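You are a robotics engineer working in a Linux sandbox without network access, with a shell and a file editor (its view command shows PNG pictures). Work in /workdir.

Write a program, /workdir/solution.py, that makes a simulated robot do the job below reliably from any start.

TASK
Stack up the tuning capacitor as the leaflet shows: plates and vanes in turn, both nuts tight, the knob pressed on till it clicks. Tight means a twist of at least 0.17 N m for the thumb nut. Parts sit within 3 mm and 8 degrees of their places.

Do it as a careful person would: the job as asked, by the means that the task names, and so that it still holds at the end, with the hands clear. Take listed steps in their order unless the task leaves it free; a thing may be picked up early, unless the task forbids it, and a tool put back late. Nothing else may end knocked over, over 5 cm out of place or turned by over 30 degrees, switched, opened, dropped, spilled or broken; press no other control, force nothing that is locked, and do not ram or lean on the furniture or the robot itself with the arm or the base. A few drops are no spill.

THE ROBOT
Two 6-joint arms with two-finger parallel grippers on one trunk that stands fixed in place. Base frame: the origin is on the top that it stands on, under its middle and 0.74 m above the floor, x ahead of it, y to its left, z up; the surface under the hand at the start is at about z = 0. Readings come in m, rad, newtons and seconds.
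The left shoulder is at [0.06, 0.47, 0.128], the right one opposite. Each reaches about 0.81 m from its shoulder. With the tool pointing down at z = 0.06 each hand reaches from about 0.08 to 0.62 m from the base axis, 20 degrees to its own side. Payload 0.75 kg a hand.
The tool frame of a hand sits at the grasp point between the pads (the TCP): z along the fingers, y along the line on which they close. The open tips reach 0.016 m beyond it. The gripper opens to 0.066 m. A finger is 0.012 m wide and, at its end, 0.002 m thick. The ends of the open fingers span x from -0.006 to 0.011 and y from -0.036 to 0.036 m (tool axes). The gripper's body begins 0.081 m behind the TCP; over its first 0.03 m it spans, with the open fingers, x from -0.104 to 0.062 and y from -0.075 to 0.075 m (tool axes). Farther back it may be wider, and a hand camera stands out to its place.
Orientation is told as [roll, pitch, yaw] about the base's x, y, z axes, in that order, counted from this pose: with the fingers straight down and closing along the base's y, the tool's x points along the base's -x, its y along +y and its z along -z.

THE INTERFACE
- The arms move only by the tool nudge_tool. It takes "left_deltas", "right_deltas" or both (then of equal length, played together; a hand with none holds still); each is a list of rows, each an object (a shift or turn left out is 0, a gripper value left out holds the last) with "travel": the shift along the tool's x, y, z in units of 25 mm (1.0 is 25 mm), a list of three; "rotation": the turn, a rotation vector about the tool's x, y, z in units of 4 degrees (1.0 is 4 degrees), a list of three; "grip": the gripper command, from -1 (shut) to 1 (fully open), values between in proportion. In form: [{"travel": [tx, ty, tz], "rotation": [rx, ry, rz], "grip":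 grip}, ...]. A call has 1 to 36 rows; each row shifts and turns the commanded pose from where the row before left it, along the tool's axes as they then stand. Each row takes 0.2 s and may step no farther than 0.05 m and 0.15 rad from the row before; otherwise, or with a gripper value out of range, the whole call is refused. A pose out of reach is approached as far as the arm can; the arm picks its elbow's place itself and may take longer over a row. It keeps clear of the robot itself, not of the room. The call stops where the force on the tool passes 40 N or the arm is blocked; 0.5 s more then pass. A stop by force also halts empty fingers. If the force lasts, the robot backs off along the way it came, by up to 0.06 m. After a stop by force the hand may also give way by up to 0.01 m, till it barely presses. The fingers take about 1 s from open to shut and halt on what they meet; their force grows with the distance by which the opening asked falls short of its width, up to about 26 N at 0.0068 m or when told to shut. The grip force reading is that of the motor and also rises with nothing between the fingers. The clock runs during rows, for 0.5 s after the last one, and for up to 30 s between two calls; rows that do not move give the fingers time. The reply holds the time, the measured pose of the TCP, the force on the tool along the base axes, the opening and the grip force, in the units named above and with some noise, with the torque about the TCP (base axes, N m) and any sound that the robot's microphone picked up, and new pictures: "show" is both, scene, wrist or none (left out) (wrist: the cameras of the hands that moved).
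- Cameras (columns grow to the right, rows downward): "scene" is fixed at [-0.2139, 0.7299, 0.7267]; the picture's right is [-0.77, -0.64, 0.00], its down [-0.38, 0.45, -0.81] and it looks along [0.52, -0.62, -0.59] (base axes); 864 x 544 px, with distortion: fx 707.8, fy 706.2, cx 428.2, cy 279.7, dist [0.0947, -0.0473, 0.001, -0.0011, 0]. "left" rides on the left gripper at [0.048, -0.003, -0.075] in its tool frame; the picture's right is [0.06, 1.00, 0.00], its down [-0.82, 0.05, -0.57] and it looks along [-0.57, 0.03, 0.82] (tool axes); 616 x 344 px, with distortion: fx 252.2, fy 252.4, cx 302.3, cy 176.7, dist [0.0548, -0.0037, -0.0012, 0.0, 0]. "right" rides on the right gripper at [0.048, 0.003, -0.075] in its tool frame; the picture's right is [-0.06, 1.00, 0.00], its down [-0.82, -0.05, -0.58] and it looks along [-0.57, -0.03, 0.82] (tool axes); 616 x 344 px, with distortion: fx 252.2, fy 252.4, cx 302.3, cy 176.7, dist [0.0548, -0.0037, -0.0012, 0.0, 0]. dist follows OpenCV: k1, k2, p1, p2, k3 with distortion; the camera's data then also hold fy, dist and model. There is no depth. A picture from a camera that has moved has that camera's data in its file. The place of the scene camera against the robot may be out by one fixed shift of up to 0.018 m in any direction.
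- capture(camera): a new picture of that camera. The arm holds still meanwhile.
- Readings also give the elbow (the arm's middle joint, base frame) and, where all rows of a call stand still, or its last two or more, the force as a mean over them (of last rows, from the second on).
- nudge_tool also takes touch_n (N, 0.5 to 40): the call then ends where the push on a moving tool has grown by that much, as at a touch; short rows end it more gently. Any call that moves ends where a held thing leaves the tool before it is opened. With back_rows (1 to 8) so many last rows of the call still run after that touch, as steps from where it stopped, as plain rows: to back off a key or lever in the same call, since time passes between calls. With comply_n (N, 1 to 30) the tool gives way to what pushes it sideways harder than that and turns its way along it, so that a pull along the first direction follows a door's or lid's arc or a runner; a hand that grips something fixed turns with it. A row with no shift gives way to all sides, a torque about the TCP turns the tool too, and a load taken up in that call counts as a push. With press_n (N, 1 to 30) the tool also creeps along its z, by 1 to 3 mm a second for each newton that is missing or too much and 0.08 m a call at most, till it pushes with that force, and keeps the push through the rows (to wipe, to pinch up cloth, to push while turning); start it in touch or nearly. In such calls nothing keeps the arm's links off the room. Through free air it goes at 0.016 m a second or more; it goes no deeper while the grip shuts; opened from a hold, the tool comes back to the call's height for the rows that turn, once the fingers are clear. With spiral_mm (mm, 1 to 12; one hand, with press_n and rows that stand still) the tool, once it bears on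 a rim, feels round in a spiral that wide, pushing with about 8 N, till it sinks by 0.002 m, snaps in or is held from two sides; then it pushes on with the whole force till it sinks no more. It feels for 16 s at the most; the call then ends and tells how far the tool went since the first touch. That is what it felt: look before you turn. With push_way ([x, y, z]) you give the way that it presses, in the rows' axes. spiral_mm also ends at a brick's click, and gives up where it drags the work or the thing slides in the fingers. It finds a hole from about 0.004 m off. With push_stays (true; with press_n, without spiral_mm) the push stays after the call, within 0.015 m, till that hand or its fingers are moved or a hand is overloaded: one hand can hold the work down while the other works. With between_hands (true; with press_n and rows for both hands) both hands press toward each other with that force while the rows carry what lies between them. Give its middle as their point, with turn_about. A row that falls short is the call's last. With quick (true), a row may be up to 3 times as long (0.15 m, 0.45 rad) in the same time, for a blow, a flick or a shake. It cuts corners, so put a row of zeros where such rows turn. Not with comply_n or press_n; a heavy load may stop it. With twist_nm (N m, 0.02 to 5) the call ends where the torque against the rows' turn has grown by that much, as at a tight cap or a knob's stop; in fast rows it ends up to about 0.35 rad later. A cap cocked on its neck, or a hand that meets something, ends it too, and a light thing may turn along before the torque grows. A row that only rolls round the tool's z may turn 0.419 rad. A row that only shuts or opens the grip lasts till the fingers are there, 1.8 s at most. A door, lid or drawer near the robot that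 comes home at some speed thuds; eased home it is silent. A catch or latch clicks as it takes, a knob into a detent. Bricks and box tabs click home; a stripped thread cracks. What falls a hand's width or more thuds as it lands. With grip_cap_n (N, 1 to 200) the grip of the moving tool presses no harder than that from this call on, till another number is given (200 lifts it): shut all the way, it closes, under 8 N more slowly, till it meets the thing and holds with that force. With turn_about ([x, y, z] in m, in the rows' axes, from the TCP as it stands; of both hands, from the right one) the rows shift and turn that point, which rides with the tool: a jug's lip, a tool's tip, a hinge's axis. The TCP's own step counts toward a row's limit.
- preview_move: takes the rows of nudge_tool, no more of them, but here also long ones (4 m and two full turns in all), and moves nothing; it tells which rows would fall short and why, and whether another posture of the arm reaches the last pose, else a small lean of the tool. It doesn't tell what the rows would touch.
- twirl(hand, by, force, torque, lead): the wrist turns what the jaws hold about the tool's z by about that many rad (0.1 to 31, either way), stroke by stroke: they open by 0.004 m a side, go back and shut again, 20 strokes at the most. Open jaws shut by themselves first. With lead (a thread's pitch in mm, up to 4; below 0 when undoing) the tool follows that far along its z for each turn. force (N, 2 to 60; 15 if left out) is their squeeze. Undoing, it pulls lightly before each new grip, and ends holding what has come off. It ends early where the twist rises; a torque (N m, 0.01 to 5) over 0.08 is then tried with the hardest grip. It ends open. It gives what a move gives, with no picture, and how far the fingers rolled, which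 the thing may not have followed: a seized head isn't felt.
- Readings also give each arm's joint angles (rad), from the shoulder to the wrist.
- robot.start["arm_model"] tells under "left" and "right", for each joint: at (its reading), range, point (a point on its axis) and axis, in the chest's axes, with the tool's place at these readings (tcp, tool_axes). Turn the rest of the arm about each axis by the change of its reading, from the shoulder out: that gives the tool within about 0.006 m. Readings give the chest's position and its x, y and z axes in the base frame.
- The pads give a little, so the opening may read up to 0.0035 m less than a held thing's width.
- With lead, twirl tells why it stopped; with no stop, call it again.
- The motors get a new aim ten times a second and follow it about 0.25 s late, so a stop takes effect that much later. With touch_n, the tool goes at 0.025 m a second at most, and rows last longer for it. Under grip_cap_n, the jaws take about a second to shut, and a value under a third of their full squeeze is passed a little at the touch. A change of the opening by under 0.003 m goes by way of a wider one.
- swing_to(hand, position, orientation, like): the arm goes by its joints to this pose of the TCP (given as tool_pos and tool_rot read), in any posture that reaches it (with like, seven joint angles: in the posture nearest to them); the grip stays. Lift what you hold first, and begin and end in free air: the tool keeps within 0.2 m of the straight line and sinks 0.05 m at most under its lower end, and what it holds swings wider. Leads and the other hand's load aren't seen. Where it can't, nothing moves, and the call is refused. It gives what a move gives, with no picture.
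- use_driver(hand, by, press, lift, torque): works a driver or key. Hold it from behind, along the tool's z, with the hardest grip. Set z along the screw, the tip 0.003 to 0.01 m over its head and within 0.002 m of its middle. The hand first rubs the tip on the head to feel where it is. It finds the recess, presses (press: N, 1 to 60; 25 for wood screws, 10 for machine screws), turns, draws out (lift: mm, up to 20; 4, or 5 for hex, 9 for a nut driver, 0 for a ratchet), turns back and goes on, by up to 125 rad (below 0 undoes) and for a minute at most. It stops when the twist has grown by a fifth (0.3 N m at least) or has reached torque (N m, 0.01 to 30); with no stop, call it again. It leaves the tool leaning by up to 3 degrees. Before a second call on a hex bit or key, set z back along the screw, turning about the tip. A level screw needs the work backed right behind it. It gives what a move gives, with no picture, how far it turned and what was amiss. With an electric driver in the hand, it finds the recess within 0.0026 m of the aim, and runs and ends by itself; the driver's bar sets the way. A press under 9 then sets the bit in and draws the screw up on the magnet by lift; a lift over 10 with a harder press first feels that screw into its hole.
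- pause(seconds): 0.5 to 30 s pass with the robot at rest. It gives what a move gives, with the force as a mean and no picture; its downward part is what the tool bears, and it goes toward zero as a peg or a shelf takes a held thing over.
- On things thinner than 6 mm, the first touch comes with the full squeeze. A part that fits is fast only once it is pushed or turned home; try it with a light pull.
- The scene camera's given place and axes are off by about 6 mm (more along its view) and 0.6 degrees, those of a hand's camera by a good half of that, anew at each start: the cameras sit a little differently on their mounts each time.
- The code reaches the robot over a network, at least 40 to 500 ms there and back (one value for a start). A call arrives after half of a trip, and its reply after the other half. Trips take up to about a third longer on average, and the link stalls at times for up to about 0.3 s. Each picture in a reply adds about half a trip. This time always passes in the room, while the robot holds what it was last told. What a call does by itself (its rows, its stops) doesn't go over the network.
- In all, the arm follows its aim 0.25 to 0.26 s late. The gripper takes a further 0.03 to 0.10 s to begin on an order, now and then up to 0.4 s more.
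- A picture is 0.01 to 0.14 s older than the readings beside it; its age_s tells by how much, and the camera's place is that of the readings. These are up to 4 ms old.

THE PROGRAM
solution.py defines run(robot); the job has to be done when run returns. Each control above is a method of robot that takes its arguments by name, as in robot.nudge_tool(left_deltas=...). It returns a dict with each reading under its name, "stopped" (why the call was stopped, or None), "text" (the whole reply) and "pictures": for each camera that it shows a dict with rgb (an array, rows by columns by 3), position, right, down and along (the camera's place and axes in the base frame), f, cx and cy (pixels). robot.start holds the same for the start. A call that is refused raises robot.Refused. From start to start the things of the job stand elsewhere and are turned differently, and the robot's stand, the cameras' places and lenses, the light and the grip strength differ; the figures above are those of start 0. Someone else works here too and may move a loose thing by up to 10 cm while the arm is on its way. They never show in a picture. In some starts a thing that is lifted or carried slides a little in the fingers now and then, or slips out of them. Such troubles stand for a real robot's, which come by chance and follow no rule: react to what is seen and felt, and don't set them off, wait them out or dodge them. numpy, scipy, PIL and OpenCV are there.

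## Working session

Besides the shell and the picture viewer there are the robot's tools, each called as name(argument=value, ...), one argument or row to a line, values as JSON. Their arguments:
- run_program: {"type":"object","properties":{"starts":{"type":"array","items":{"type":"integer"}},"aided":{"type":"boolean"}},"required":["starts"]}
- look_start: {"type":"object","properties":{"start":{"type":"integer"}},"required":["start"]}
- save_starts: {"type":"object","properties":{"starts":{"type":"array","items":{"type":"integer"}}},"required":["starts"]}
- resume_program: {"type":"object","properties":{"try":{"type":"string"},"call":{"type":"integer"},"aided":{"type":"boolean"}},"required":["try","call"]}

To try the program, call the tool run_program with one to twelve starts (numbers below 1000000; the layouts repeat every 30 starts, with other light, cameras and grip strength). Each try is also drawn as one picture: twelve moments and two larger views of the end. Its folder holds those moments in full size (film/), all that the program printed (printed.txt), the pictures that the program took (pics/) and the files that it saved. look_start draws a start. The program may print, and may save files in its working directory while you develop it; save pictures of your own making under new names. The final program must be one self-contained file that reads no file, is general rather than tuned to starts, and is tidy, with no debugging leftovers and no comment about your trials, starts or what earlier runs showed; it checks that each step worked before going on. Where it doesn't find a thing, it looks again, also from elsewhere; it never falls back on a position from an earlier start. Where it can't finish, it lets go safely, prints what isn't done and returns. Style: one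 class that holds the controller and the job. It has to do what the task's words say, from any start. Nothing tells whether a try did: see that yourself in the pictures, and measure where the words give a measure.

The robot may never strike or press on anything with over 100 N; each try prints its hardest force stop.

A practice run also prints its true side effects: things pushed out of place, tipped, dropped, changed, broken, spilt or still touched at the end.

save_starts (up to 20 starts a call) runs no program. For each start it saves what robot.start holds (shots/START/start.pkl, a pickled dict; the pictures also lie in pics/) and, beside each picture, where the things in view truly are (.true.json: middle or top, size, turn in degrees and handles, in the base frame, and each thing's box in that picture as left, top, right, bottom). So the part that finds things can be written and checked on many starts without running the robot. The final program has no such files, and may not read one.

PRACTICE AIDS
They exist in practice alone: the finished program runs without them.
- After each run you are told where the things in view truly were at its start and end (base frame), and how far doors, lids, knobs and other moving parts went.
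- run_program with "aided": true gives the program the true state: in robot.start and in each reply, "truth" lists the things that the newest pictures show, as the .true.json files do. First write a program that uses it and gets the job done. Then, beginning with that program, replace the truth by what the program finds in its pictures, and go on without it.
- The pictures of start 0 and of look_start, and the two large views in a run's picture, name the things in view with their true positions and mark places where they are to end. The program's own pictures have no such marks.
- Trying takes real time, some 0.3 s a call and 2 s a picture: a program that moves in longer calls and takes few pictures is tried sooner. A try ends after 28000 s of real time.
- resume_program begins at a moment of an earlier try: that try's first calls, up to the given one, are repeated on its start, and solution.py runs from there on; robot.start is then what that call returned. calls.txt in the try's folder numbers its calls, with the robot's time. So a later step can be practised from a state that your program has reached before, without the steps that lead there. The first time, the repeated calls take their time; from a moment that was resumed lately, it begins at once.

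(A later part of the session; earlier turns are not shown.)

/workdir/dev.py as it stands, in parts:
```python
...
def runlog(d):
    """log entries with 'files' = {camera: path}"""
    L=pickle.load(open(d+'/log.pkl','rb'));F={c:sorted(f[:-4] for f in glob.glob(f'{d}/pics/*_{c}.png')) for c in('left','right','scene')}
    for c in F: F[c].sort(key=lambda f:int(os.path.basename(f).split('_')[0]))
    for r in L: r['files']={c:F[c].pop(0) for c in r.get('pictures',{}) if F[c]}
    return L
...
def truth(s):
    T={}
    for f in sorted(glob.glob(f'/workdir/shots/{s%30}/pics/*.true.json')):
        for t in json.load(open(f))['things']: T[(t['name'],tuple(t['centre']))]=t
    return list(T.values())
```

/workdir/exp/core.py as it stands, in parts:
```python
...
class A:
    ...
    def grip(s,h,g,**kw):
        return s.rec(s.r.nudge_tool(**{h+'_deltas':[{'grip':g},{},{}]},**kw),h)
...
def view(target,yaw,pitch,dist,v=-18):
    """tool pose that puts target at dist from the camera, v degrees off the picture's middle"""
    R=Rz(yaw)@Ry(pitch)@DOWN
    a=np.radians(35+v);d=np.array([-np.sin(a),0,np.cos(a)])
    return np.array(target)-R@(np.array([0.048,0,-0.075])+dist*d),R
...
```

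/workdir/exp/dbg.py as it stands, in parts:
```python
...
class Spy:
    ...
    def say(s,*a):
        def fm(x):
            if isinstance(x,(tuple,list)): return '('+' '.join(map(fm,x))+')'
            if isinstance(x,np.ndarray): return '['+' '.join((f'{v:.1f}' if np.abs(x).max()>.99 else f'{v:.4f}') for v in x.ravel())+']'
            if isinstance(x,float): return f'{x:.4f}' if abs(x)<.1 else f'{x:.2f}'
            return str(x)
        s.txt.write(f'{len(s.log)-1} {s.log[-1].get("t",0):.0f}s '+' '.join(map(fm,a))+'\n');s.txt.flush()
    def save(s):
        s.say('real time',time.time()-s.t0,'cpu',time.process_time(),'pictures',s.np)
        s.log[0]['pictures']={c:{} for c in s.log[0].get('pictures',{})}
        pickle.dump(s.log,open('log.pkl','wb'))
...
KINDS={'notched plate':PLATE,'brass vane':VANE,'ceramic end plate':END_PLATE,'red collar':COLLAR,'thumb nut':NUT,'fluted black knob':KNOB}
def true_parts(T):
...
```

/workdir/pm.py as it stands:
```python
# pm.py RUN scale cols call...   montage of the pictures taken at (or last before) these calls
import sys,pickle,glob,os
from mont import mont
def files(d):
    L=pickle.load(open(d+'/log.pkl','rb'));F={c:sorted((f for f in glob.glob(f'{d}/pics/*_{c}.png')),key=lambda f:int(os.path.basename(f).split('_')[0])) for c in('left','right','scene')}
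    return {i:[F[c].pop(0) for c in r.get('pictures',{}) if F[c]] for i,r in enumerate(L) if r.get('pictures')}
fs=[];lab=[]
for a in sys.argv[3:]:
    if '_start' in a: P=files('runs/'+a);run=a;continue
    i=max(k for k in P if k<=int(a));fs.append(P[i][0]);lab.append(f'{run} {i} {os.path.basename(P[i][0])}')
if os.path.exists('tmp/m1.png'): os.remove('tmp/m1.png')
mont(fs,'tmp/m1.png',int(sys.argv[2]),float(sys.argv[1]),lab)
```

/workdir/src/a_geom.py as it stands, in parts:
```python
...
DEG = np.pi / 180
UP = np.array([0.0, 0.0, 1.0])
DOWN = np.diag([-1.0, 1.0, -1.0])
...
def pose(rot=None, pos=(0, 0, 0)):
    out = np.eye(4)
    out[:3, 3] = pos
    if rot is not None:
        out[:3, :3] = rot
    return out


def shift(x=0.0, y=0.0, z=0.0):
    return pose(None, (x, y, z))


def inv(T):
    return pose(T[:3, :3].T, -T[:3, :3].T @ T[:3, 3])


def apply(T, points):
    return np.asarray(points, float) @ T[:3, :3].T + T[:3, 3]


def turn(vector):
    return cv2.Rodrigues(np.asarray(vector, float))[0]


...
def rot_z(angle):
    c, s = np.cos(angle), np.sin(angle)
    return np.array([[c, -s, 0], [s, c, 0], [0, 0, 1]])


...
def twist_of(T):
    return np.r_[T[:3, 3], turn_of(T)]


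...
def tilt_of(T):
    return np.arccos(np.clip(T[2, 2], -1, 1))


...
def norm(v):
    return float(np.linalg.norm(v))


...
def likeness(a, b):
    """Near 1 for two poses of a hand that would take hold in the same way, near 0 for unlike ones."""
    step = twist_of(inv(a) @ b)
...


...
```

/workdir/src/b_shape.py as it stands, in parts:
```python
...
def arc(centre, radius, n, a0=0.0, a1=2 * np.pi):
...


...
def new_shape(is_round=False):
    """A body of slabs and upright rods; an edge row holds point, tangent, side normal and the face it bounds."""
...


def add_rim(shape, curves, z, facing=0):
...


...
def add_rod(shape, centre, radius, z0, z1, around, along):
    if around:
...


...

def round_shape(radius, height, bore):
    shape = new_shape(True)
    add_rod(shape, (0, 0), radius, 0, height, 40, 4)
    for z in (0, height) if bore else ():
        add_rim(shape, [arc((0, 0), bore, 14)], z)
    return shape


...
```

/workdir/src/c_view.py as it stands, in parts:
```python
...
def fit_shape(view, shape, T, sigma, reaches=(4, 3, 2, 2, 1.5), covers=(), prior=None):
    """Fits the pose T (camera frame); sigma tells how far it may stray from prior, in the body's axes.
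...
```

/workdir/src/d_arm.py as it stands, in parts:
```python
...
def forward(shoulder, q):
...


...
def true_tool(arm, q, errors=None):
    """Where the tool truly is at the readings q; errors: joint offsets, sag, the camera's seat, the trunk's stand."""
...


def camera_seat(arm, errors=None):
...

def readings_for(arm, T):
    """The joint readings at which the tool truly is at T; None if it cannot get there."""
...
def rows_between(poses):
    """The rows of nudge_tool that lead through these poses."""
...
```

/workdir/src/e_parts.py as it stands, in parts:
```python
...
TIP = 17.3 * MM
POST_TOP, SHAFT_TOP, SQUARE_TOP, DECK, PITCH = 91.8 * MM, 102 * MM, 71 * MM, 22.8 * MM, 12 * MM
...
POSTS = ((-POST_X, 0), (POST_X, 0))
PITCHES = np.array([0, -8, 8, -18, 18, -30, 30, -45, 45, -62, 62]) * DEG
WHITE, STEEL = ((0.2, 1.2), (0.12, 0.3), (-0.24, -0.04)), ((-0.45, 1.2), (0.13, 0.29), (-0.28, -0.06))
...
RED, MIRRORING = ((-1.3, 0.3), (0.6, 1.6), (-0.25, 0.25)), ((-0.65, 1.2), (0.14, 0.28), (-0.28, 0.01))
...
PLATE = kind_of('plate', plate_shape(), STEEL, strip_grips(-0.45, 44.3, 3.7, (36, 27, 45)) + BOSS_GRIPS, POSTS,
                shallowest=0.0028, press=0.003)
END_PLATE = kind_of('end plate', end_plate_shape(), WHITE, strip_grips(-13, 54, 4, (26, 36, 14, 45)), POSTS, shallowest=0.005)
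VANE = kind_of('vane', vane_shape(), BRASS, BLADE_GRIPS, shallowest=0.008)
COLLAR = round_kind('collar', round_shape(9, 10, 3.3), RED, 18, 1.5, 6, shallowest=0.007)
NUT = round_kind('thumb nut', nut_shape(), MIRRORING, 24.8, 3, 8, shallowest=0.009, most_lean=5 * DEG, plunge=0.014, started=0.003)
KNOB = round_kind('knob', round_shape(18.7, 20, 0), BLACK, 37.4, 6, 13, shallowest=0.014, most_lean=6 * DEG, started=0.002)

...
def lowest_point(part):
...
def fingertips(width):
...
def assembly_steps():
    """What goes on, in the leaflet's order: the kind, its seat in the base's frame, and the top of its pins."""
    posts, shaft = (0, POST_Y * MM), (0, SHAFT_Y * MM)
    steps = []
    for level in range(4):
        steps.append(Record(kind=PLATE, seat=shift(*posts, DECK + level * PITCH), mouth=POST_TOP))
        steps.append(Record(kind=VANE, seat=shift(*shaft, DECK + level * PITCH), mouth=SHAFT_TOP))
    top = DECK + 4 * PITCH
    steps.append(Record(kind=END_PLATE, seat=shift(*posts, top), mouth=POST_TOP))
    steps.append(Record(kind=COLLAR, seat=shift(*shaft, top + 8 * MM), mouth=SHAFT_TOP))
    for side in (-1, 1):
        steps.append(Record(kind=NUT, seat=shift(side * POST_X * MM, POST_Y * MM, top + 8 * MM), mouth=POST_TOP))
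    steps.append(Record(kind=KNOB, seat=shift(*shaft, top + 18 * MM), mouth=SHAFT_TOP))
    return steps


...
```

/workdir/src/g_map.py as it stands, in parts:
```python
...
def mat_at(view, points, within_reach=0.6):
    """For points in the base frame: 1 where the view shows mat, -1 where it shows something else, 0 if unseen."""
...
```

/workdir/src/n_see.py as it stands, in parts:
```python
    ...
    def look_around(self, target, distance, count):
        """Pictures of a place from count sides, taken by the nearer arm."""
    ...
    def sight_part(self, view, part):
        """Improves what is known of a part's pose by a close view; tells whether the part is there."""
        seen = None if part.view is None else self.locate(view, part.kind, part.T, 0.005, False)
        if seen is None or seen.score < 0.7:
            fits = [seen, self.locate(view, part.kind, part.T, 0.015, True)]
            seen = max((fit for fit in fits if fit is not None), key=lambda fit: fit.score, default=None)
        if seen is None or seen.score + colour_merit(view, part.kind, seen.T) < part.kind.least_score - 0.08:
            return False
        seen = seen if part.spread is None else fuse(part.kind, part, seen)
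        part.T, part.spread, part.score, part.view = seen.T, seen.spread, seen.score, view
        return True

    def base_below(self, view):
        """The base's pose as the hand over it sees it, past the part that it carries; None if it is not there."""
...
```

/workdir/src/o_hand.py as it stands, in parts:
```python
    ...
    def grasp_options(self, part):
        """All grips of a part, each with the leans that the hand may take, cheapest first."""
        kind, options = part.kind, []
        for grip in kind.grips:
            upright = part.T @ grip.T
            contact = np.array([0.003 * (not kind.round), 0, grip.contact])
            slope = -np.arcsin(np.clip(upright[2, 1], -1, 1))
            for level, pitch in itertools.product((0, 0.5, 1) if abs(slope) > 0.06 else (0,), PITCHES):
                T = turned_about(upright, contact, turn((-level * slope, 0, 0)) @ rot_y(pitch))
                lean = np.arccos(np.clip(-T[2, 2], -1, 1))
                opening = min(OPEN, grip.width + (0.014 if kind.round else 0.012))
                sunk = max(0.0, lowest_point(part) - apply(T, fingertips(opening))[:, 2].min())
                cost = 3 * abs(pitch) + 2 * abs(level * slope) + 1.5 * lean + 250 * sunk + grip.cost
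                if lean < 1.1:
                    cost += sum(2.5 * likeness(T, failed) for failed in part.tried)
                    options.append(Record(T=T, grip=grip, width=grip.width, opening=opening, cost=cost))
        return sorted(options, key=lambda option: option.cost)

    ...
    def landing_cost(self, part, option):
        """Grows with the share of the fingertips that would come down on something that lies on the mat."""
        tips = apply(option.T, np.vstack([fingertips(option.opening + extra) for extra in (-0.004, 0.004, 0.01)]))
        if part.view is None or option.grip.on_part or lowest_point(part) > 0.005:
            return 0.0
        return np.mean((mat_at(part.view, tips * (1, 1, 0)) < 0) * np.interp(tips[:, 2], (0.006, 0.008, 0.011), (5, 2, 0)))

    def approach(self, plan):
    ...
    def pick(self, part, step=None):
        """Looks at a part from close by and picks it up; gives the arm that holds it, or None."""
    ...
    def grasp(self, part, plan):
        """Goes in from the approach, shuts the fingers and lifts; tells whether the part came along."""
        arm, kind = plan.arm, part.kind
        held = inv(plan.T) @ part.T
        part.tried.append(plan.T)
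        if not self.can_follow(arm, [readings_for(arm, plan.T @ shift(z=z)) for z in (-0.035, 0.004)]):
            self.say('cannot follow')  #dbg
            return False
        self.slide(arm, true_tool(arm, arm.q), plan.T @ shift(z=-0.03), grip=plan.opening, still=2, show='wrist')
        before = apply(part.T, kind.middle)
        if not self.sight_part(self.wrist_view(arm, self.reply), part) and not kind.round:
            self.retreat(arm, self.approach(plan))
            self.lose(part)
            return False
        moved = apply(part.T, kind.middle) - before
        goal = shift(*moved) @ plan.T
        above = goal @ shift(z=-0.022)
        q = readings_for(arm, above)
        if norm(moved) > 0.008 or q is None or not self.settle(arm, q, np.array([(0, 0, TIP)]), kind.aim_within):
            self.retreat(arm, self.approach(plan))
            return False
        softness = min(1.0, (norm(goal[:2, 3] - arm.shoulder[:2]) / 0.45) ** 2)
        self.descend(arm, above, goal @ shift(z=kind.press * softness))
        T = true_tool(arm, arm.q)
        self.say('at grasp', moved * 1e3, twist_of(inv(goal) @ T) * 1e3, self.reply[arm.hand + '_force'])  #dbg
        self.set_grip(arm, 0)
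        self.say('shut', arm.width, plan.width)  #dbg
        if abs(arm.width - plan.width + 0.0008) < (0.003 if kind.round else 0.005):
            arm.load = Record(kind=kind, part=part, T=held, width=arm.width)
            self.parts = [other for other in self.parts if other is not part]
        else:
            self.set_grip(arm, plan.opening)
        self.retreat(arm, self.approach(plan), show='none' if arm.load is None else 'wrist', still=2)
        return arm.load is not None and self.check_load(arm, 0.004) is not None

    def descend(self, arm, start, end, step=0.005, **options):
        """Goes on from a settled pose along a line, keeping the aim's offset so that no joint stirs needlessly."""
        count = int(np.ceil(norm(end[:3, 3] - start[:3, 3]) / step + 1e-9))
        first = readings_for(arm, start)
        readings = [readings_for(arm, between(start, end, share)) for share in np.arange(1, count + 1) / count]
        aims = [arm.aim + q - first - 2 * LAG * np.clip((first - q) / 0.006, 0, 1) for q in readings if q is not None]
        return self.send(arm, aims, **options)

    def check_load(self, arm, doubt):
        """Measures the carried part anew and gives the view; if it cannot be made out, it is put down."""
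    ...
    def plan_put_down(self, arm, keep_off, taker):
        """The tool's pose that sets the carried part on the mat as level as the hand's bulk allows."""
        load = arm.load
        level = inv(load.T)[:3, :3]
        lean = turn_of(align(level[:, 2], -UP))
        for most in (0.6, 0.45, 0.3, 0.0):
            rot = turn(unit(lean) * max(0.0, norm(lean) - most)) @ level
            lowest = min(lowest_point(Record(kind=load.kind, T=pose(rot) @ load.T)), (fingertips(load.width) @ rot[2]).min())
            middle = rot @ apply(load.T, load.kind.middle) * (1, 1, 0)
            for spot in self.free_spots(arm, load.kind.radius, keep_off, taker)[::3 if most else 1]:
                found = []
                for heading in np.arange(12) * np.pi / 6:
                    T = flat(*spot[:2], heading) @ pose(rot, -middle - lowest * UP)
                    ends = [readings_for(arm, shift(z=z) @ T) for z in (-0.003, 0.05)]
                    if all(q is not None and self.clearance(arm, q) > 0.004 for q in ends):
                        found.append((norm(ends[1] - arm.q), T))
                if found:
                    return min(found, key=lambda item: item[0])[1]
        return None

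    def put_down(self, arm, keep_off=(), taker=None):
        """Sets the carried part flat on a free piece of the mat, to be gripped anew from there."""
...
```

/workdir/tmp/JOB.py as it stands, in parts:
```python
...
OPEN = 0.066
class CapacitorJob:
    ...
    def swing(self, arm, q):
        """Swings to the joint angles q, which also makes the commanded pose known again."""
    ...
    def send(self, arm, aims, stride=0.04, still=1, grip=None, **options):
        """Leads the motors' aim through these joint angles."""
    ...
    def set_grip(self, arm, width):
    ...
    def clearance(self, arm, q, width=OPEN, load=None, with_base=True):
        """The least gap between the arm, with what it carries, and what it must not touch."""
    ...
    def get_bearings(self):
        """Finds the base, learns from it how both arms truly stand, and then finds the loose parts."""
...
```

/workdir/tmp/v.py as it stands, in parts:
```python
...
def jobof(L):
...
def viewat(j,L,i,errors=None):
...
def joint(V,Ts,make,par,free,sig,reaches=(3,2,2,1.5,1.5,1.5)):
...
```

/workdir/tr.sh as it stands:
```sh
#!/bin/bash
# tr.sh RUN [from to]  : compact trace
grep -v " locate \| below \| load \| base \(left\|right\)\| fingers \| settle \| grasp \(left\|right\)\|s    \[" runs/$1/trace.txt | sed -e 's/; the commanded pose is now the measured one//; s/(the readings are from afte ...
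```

View /workdir/tmp/m1.png

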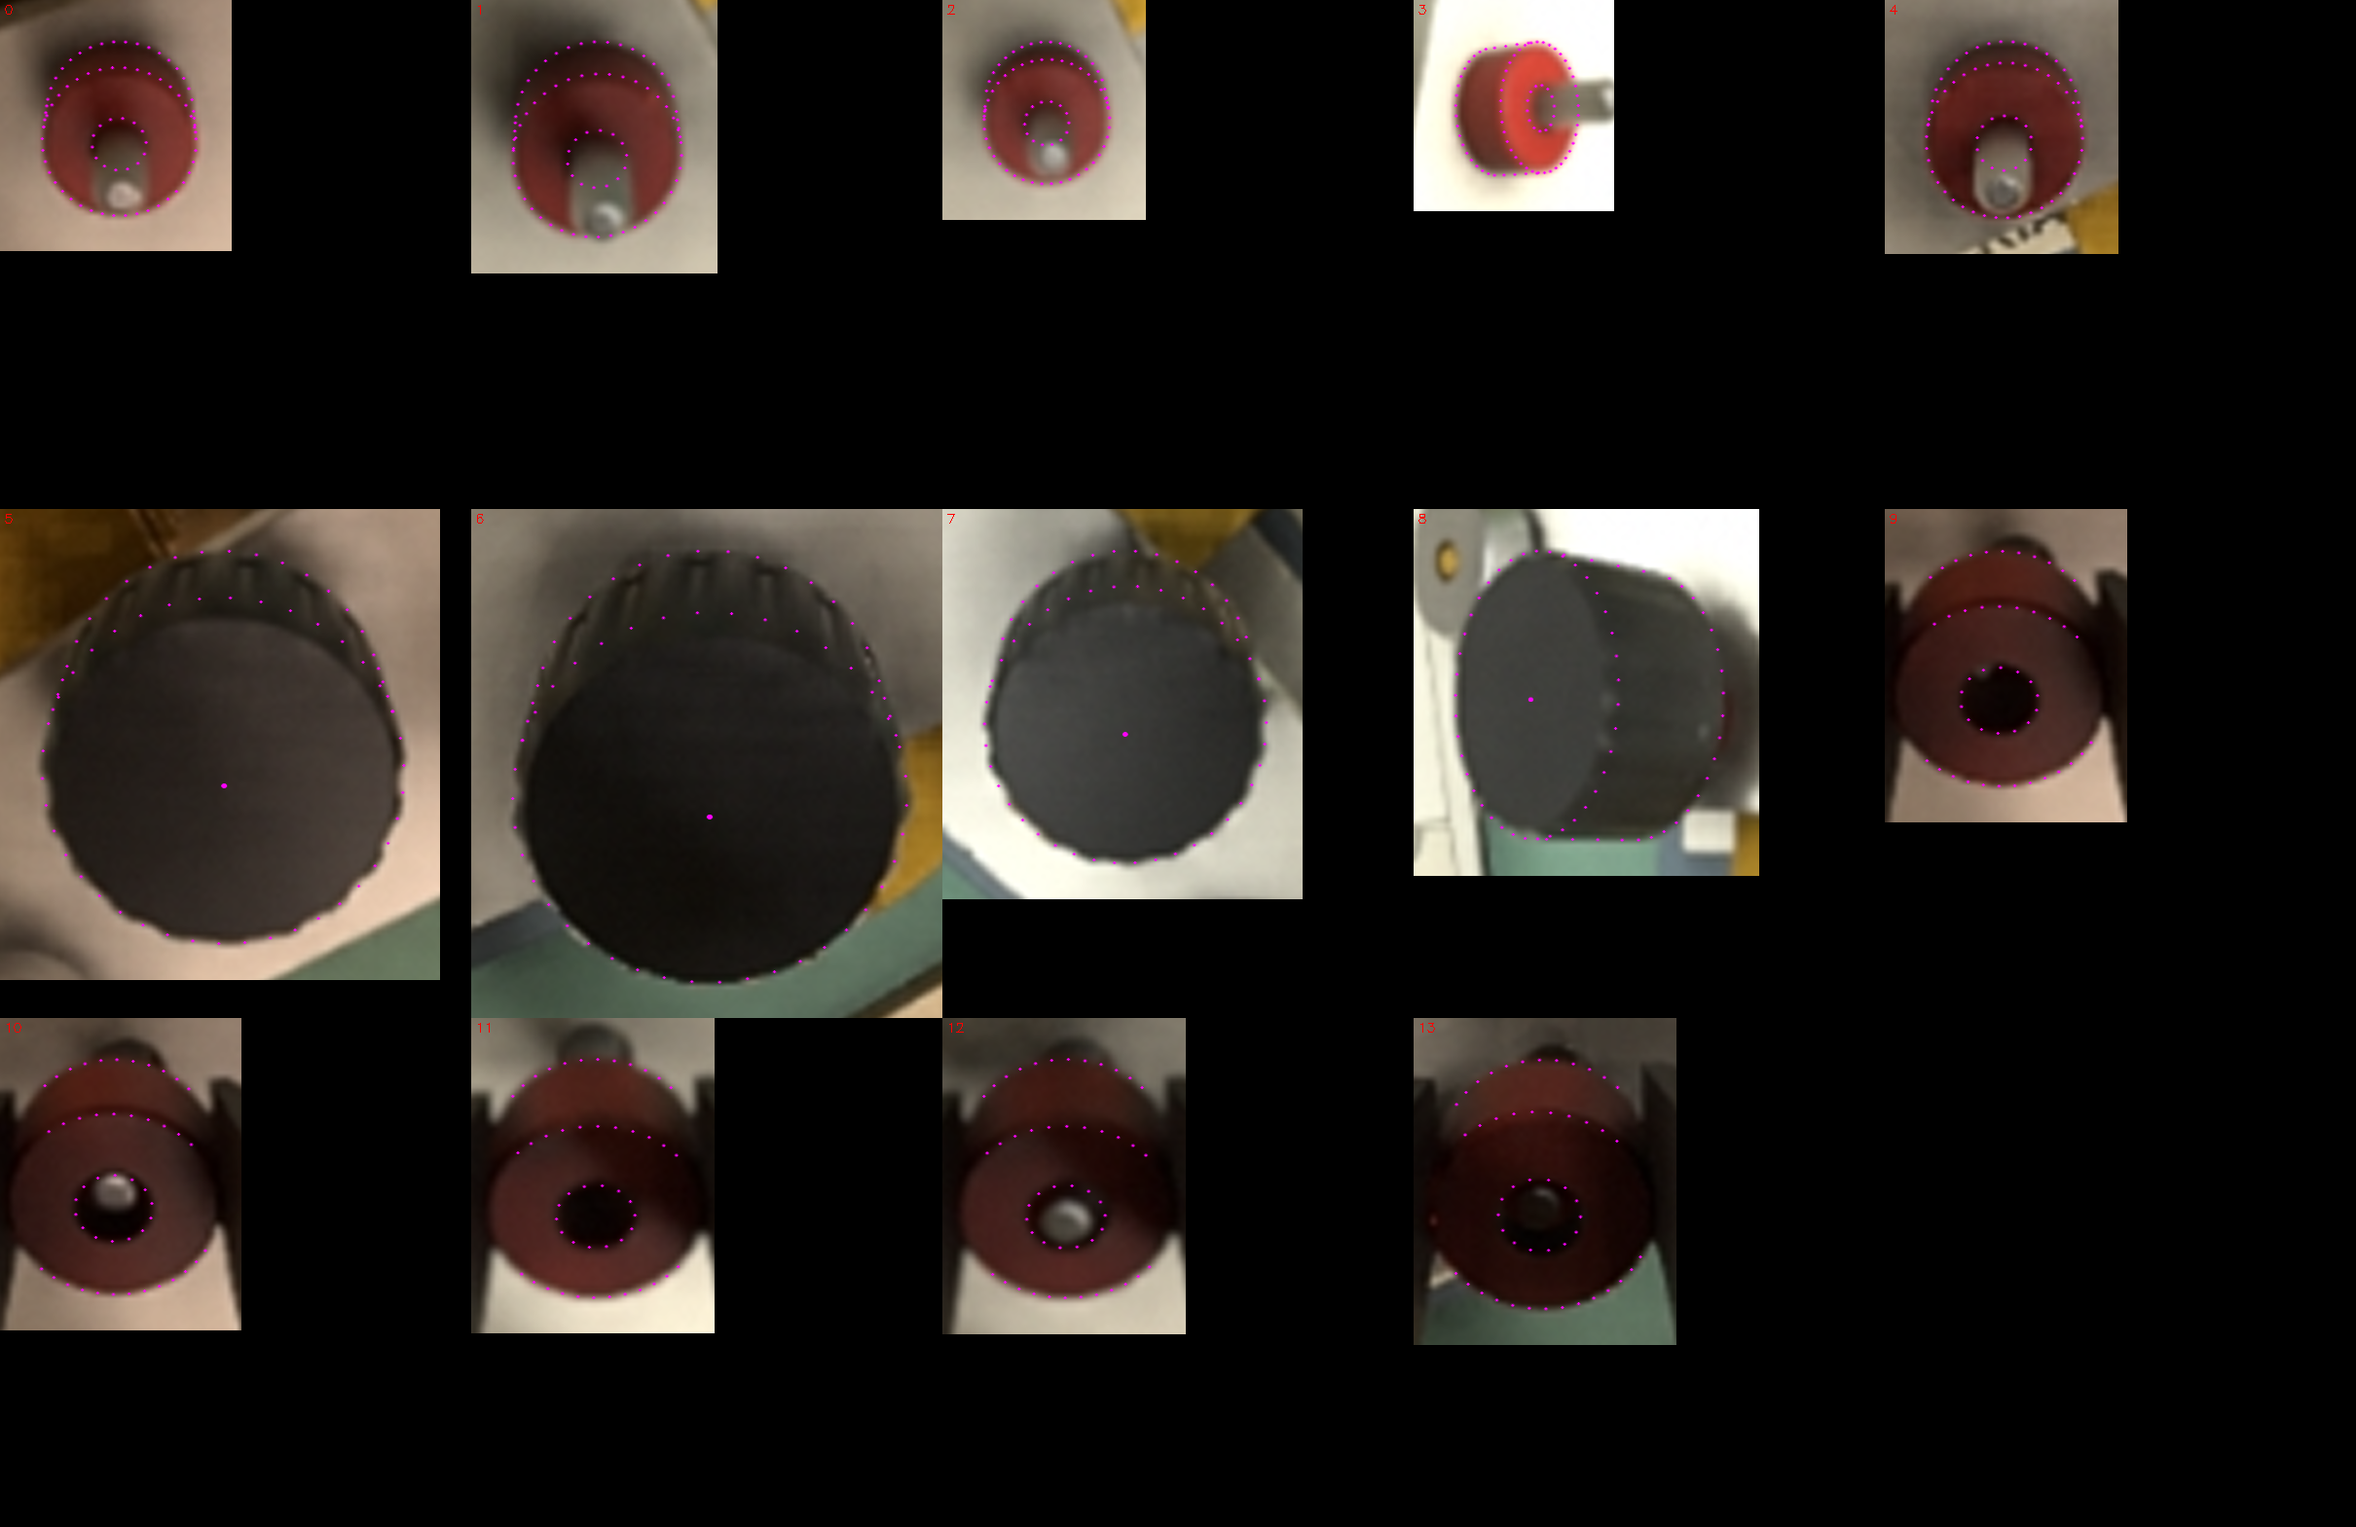

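```bash
cd /workdir && cat > tmp/t8.py <<'E'
exec(open('tmp/v.py').read())
def mk(p):
    s=new_shape(True);add_rod(s,(0,0),p['r'],p['z0'],p['h'],40,4);add_rim(s,[arc((0,0),p['b'],14)],p['h']);return s
V=[];Ts=[];S=[]
for s,ii in [(27,(292,296,301,315)),(22,(240,244,254,282)),(0,(306,318))]:
  L=runlog(f'runs/023_start{s}');j=jobof(L)
  for i in ii:
    v=viewat(j,L,i);T=L[i+1]['state']['load'][v.arm.hand][1].copy();c=camera_seat(v.arm);m=apply(T,(0,0,.005));z=(.0173 if s else .0177)-.005
    T[:3,3]+=(m-c[:3,3])*((z-m[2])/(m-c[:3,3])[2]);V.append(v);Ts.append(inv(c)@T);S.append(c)
p,T2=joint(V,Ts,mk,dict(r=8.7,z0=0,h=10,b=3.2),['r','z0','b'],[.002,.002,.0001,.005,.005,.001])
for par in (p,dict(r=8.7,z0=.3,h=10,b=3.2)):
  print([((c@fit_shape(v,mk(par),T,[.003]*3+[.005]*3).T)[:3,3]*1e3).round(1) for v,T,c in zip(V,T2,S)])
E
python3 tmp/t8.py; cat src/h_find.py | sed -n '1,95p'
```

```text
r=8.63(0.02) z0=0.56(0.10) b=3.27(0.02) mad 0.162
[array([ 1.6, -0. , 17.1]), array([ 2. ,  0.1, 16.9]), array([ 2. ,  0.1, 16.9]), array([ 1.9,  0.1, 16.9]), array([ 1.9,  0.1, 18.2]), array([ 1.8,  0.1, 18.4]), array([ 1.7,  0. , 18.5]), array([ 1.8,  0.2, 18.2]), array([ 0. ,  0.3, 17.1]), array([ 0.1,  0.3, 17.2])]
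[array([ 1.1, -0.1, 17.9]), array([ 1.5,  0. , 17.6]), array([ 1.5,  0. , 17.6]), array([ 1.5,  0. , 17.6]), array([ 1.4,  0. , 19. ]), array([ 1.3,  0. , 19.2]), array([ 1.2,  0. , 19.3]), array([ 1.3,  0.1, 19.1]), array([-0.5,  0.2, 18. ]), array([-0.3,  0.3, 18. ])]


# ---------------------------------------------------------------- finding things anywhere in a picture

FINE = 0.002


def from_above(view, z=0.012):
    """The picture redrawn on a square grid at height z, x along its rows; None if it shows no table."""
    shown = GRID[mat_at(view, GRID, 0.55) != 0]
    if len(shown) < 200:
        return None
    spans = [np.arange(low - 0.02, high + 0.02, FINE) for low, high in zip(shown.min(0)[:2], shown.max(0)[:2])]
    grid = np.stack(np.meshgrid(*spans, z, indexing='ij'), -1)[:, :, 0]
    pixels = project(view, apply(inv(view.T), grid)).astype(np.float32)
    smooth = cv2.GaussianBlur(view.image, (0, 0), 0.3 * FINE * view.f[0] / view.T[2, 3])
    return Record(view=view, grid=grid, image=cv2.remap(smooth, pixels[..., 0], pixels[..., 1], cv2.INTER_LINEAR),
                  clear=(mat_at(view, grid, 0.55) != 0).astype(np.uint8), allowed=None, responses=None)


def colour_match(view, colours, kind):
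    """Near 1 for colours that a kind can have; brightness, redness and yellowness are taken against the mat's."""
    red, green, blue = np.moveaxis(np.log(colours + 4) - view.mat_colour, -1, 0)
    traits = np.stack([green, red - green, green - blue], -1)
    low, high = np.transpose(kind.colour)
    excess = np.maximum(np.maximum(low - traits, traits - high), 0) / (0.15, 0.05, 0.05)
    return np.exp(-0.5 * (excess ** 2).sum(-1))


def silhouette(view, points):
    """The mask of the pixels that a convex body with these corners (base frame) covers."""
    mask, pixels = np.zeros_like(view.clear), project(view, apply(inv(view.T), points))
    if shows(view, pixels).any():
        cv2.fillConvexPoly(mask, cv2.convexHull(np.rint(np.clip(pixels, -2000, 2000)).astype(np.int32)), 1)
    return mask


def colour_merit(view, kind, T):
    """About 0 if a part at T (base frame) has its colour and that colour ends at its outline; else below."""
    body = silhouette(view, apply(T, kind.points))
    distance = cv2.distanceTransform(1 - body, cv2.DIST_L2, 3)
    inside, around = (body > 0) & (view.clear > 0), (distance > 1.5) & (distance < 2.5 + np.sqrt(body.sum()) / 4) & (view.clear > 0)
    if not inside.any() or not around.any():
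        return -1.0
    shares = [colour_match(view, view.image[where], kind).mean() for where in (inside, around)]
    return 0.6 * min(shares[0] - 0.6, 0.1) - (1.2 if kind is COLLAR else 0.5) * shares[1]


def peaks(scores, least, most):
    """The cells of the highest local maxima."""
    rows, columns = np.nonzero((scores >= cv2.dilate(scores, np.ones((11, 11)))) & (scores > least))
    order = np.argsort(-scores[rows, columns])[:most]
    return list(zip(rows[order], columns[order]))


def outline_match(above, kind):
    """For each cell: how well a level part with its middle there matches the edges, and at which turn."""
    edges = kind.shape.edges
    rims = edges[(edges[:, 9] >= 0) & (edges[:, 5] == 0) & (edges[:, 2] < 25)]
    rims = rims[::1 + len(rims) // 90]
    pad, (height, width) = int(kind.radius / FINE) + 2, above.clear.shape
    responses = np.pad(edge_responses(above), ((0, 0), (pad, pad), (pad, pad)), constant_values=0.15)
    best, yaws = np.zeros((height, width), np.float32), np.zeros((height, width))
    for yaw in np.arange(72) * 5 * DEG:
        cells = np.rint((rims[:, :3] * MM - kind.middle) @ rot_z(yaw).T / FINE).astype(int) + pad
        normals = rims[:, 6:9] @ rot_z(yaw).T
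        bins = np.rint(np.arctan2(normals[:, 0], normals[:, 1]) / np.pi * 8).astype(int) % 8
        scores = np.zeros_like(best)
        for index, (row, column, _) in zip(bins, cells):
            scores += responses[index, row:row + height, column:column + width]
        yaws[scores > best] = yaw
        best = np.maximum(best, scores)
    return best / len(rims), yaws


def open_at(above, point, radius):
    """Whether nearly all within radius of a point is open to be searched in this view from above."""
    near = np.linalg.norm(above.grid[..., :2] - point[:2], axis=-1) < radius
    return (above.allowed & near).sum() > 0.7 * np.pi * (radius / FINE) ** 2


def likely_places(above, kind, most):
    """Level poses in which a part may lie: flat kinds go by outline and colour, round ones by a spot of colour."""
    if not above.allowed.any():
        return []
    match = colour_match(above.view, above.image, kind).astype(np.float32)
    if kind.round:
        size = kind.points[:, 0].max() / FINE
        scores = cv2.GaussianBlur(match * above.allowed, (0, 0), 0.5 * size) - cv2.GaussianBlur(match, (0, 0), 1.4 * size)
        yaws = np.zeros_like(scores)
    else:
        scores, yaws = outline_match(above, kind)
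        scores *= 0.6 + 0.4 * np.minimum(1.5 * cv2.GaussianBlur(match * above.allowed, (0, 0), 5), 1)
    return [Record(view=above.view, T=flat(*above.grid[cell][:2], yaws[cell]) @ shift(*-kind.middle[:2]), merit=scores[cell])
            for cell in peaks(scores * above.allowed, 0.12 if kind.round else 0.25, most)]
```

```bash
cd /workdir
cat > sub.py <<'E'
def sub(f,a,b):
    f='/workdir/src/'+f if '/' not in f else f
    s=open(f).read(); assert s.count(a)==1,(f,s.count(a),a); open(f,'w').write(s.replace(a,b))
E
python3 - <<'E'
from sub import sub
sub('b_shape.py',"""def round_shape(radius, height, bore):
    shape = new_shape(True)
    add_rod(shape, (0, 0), radius, 0, height, 40, 4)
    for z in (0, height) if bore else ():""","""def round_shape(radius, low, high, bore):
    shape = new_shape(True)
    add_rod(shape, (0, 0), radius, low, high, 40, 4)
    for z in (low, high) if bore else ():""")
sub('e_parts.py',"round_shape(9, 10, 3.3), RED, 18, 1.5, 6","round_shape(8.65, 0.5, 10, 3.27), RED, 17.7, 2, 6")
sub('e_parts.py',"round_shape(18.7, 20, 0)","round_shape(18.6, 0.5, 20, 0)")
sub('e_parts.py',"POSTS, shallowest=0.005)","POSTS,\n                    shallowest=0.005, plunge=0.027, started=0.0135)")
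sub('e_parts.py',"seat=shift(*posts, top), mouth=POST_TOP","seat=shift(*posts, top), mouth=SHAFT_TOP")
sub('e_parts.py',"PITCHES = np.array([0, -8, 8, -18, 18, -30, 30, -45, 45, -62, 62]) * DEG","PITCHES = np.r_[0, np.outer((8, 18, 30, 42, 54, 66, 80, 95, 115, 130, 142, 154, 170), (-1, 1)).ravel()] * DEG")
sub('o_hand.py',"for most in (0.6, 0.45, 0.3, 0.0):","for most in (0.85, 0.7, 0.55, 0.3, 0.0):")
sub('o_hand.py',"""                lean = np.arccos(np.clip(-T[2, 2], -1, 1))
                opening = min(OPEN, grip.width + (0.014 if kind.round else 0.012))
                sunk = max(0.0, lowest_point(part) - apply(T, fingertips(opening))[:, 2].min())
                cost = 3 * abs(pitch) + 2 * abs(level * slope) + 1.5 * lean + 250 * sunk + grip.cost
                if lean < 1.1:
                    cost += sum(2.5 * likeness(T, failed) for failed in part.tried)
""","""                lean = np.arccos(np.clip(-T[2, 2], -1, 1))
                if lean < 1.1:
                    opening = min(OPEN, grip.width + (0.014 if kind.round else 0.012))
                    sunk = max(0.0, lowest - apply(T, fingertips(opening))[:, 2].min())
                    cost = 3 * abs(pitch) + 2 * abs(level * slope) + 1.5 * lean + 250 * sunk + grip.cost
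                    cost += sum(2.5 * likeness(T, failed.T) + 2 * (failed.width == grip.width) * (kind is PLATE)
                                for failed in part.tried)
""")
sub('o_hand.py',"kind, options = part.kind, []","kind, options, lowest = part.kind, [], lowest_point(part)")
sub('o_hand.py',"part.tried.append(plan.T)","part.tried.append(plan)")
sub('o_hand.py',"""        if part.view is None or option.grip.on_part or lowest_point(part) > 0.005:
            return 0.0
        return np.mean((mat_at(part.view, tips * (1, 1, 0)) < 0) * np.interp(tips[:, 2], (0.006, 0.008, 0.011), (5, 2, 0)))""",
"""        if part.view is None or option.grip.on_part or lowest_point(part) > 0.005:
            return 0.0
        risk = np.interp(tips[:, 2], (0.006, 0.008, 0.011, 0.016), (5, 3, 1.5 * (part.kind is PLATE), 0))
        return np.mean((mat_at(part.view, tips * (1, 1, 0)) < 0) * risk)""")
sub('o_hand.py',"""        softness = min(1.0, (norm(goal[:2, 3] - arm.shoulder[:2]) / 0.45) ** 2)
        self.descend(arm, above, goal @ shift(z=kind.press * softness))
        T = true_tool(arm, arm.q)
        self.say('at grasp', moved * 1e3, twist_of(inv(goal) @ T) * 1e3, self.reply[arm.hand + '_force'])  #dbg
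        self.set_grip(arm, 0)
""","""        softness = min(1.0, (norm(goal[:2, 3] - arm.shoulder[:2]) / 0.45) ** 2)
        if not self.descend(arm, above, goal @ shift(z=kind.press * softness), 0.0012 + 0.004 * softness):
            self.swing(arm, arm.q)
        short = (inv(true_tool(arm, arm.q)) @ goal)[2, 3]
        self.say('at grasp', moved * 1e3, twist_of(inv(goal) @ true_tool(arm, arm.q)) * 1e3, self.reply[arm.hand + '_force'])  #dbg
        if short < TIP - plan.grip.contact + 0.0005:
            self.set_grip(arm, 0)
""")
sub('o_hand.py',"def descend(self, arm, start, end, step=0.005, **options):","def descend(self, arm, start, end, step):")
sub('o_hand.py',"return self.send(arm, aims, **options)\n\n    def check_load","return self.send(arm, aims)\n\n    def check_load")
sub('n_see.py',"""        part.T, part.spread, part.score, part.view = seen.T, seen.spread, seen.score, view
""","""        part.T, part.spread, part.score, part.view = seen.T, seen.spread, seen.score, view
        sight = apply(part.T, part.kind.middle) - view.T[:3, 3]
        part.T = shift(*sight / sight[2] * max(0.0, -0.001 - lowest_point(part))) @ part.T
""")
E
cat > exp/a.py <<'E'
import os
def sample_body(j):
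    rng=np.random.default_rng(int(os.getcwd().split('start')[-1]));arm=j.arms[0];out=[];t0=time.time()
    j.swing(arm,np.array([0,-.2,1.7,0,1.64,0]))
    while time.time()-t0<330 and len(out)<1500:
        r=rng.uniform(.09,.26);a=rng.uniform(-1.5,.6);lean=abs(rng.normal(0,.4));d=rng.uniform(-np.pi,np.pi)
        T=pose(turn(rot_z(d)[:,0]*lean)@rot_z(rng.uniform(-np.pi,np.pi))@DOWN,arm.shoulder*(1,1,0)+r*rot_z(a)[:,0]+UP*(.018+.05*(rng.random()<.3)))
        q=readings_for(arm,T)
        if q is None or j.clearance(arm,q,.05)<-.012: continue
        mid=np.array([q[0],-.2,1.7,0,1.64,q[5]/2]);w=arm.width
        rows=rows_between([forward(arm.shoulder,x) for x in (arm.aim,mid,np.r_[mid[:5],q[5]],q)])
        try: t=j.robot.r.preview_move(left_deltas=rows)['text']
        except j.robot.Refused as e: t='refused '+str(e)
        out.append((q,w,t))
        if len(out)%100==0: j.set_grip(arm,rng.choice([.066,.056,.032]))
    pickle.dump(out,open('body.pkl','wb'));j.say('n',len(out),time.time()-t0)
def odd_parts(j):
    j.get_bearings()
    odd=[p for p in true_parts(list(j.robot.truth.values())) if p.kind.round and p.tilt>30]
    for t in odd:
        c=apply(t.T,t.kind.middle);j.say('ODD',t.kind.name,c,t.tilt)
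        P=[p for p in j.parts if p.kind is t.kind and norm(apply(p.T,p.kind.middle)[:2]-c[:2])<.03]
        j.robot.tag='odd';j.look_around(c,.14,3);j.robot.tag='flip'
        if not P: j.say('NOT FOUND');continue
        part=P[0]
        for k in range(3):
            try:
                arm=j.pick(part);j.say('picked',arm and arm.hand,tilt_of(part.T)/DEG)
                if arm: j.put_down(arm)
            except Dropped: pass
            near=[p for p in j.parts if p.kind is t.kind and (p is part or p.failures%1)]
            if not near: break
            part=near[-1];v=j.look_around(apply(part.T,t.kind.middle),.16,1)
            tr=[(x['centre'],x['tilt']) for x in j.reply['truth'] if KINDS.get(x['name']) is t.kind];j.say('NOW',part.T[:3,3],tr)
            if min(tr,key=lambda x:norm(x[0]-part.T[:3,3]))[1]<10: break
def run(robot):
    import traceback
    spy=Spy(robot);j=CapacitorJob(spy);spy.job=j;s=int(os.getcwd().split('start')[-1])
    try: sample_body(j) if s in(1,2) else odd_parts(j)
    except Exception: j.say(traceback.format_exc());print(traceback.format_exc())
    finally: spy.save()
E
./b.sh a; (while true; do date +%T; free -m | sed -n 2p; pgrep -c python; sleep 30; done > tmp/mem.log 2>&1 &) 
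```

```text
(no output)
```

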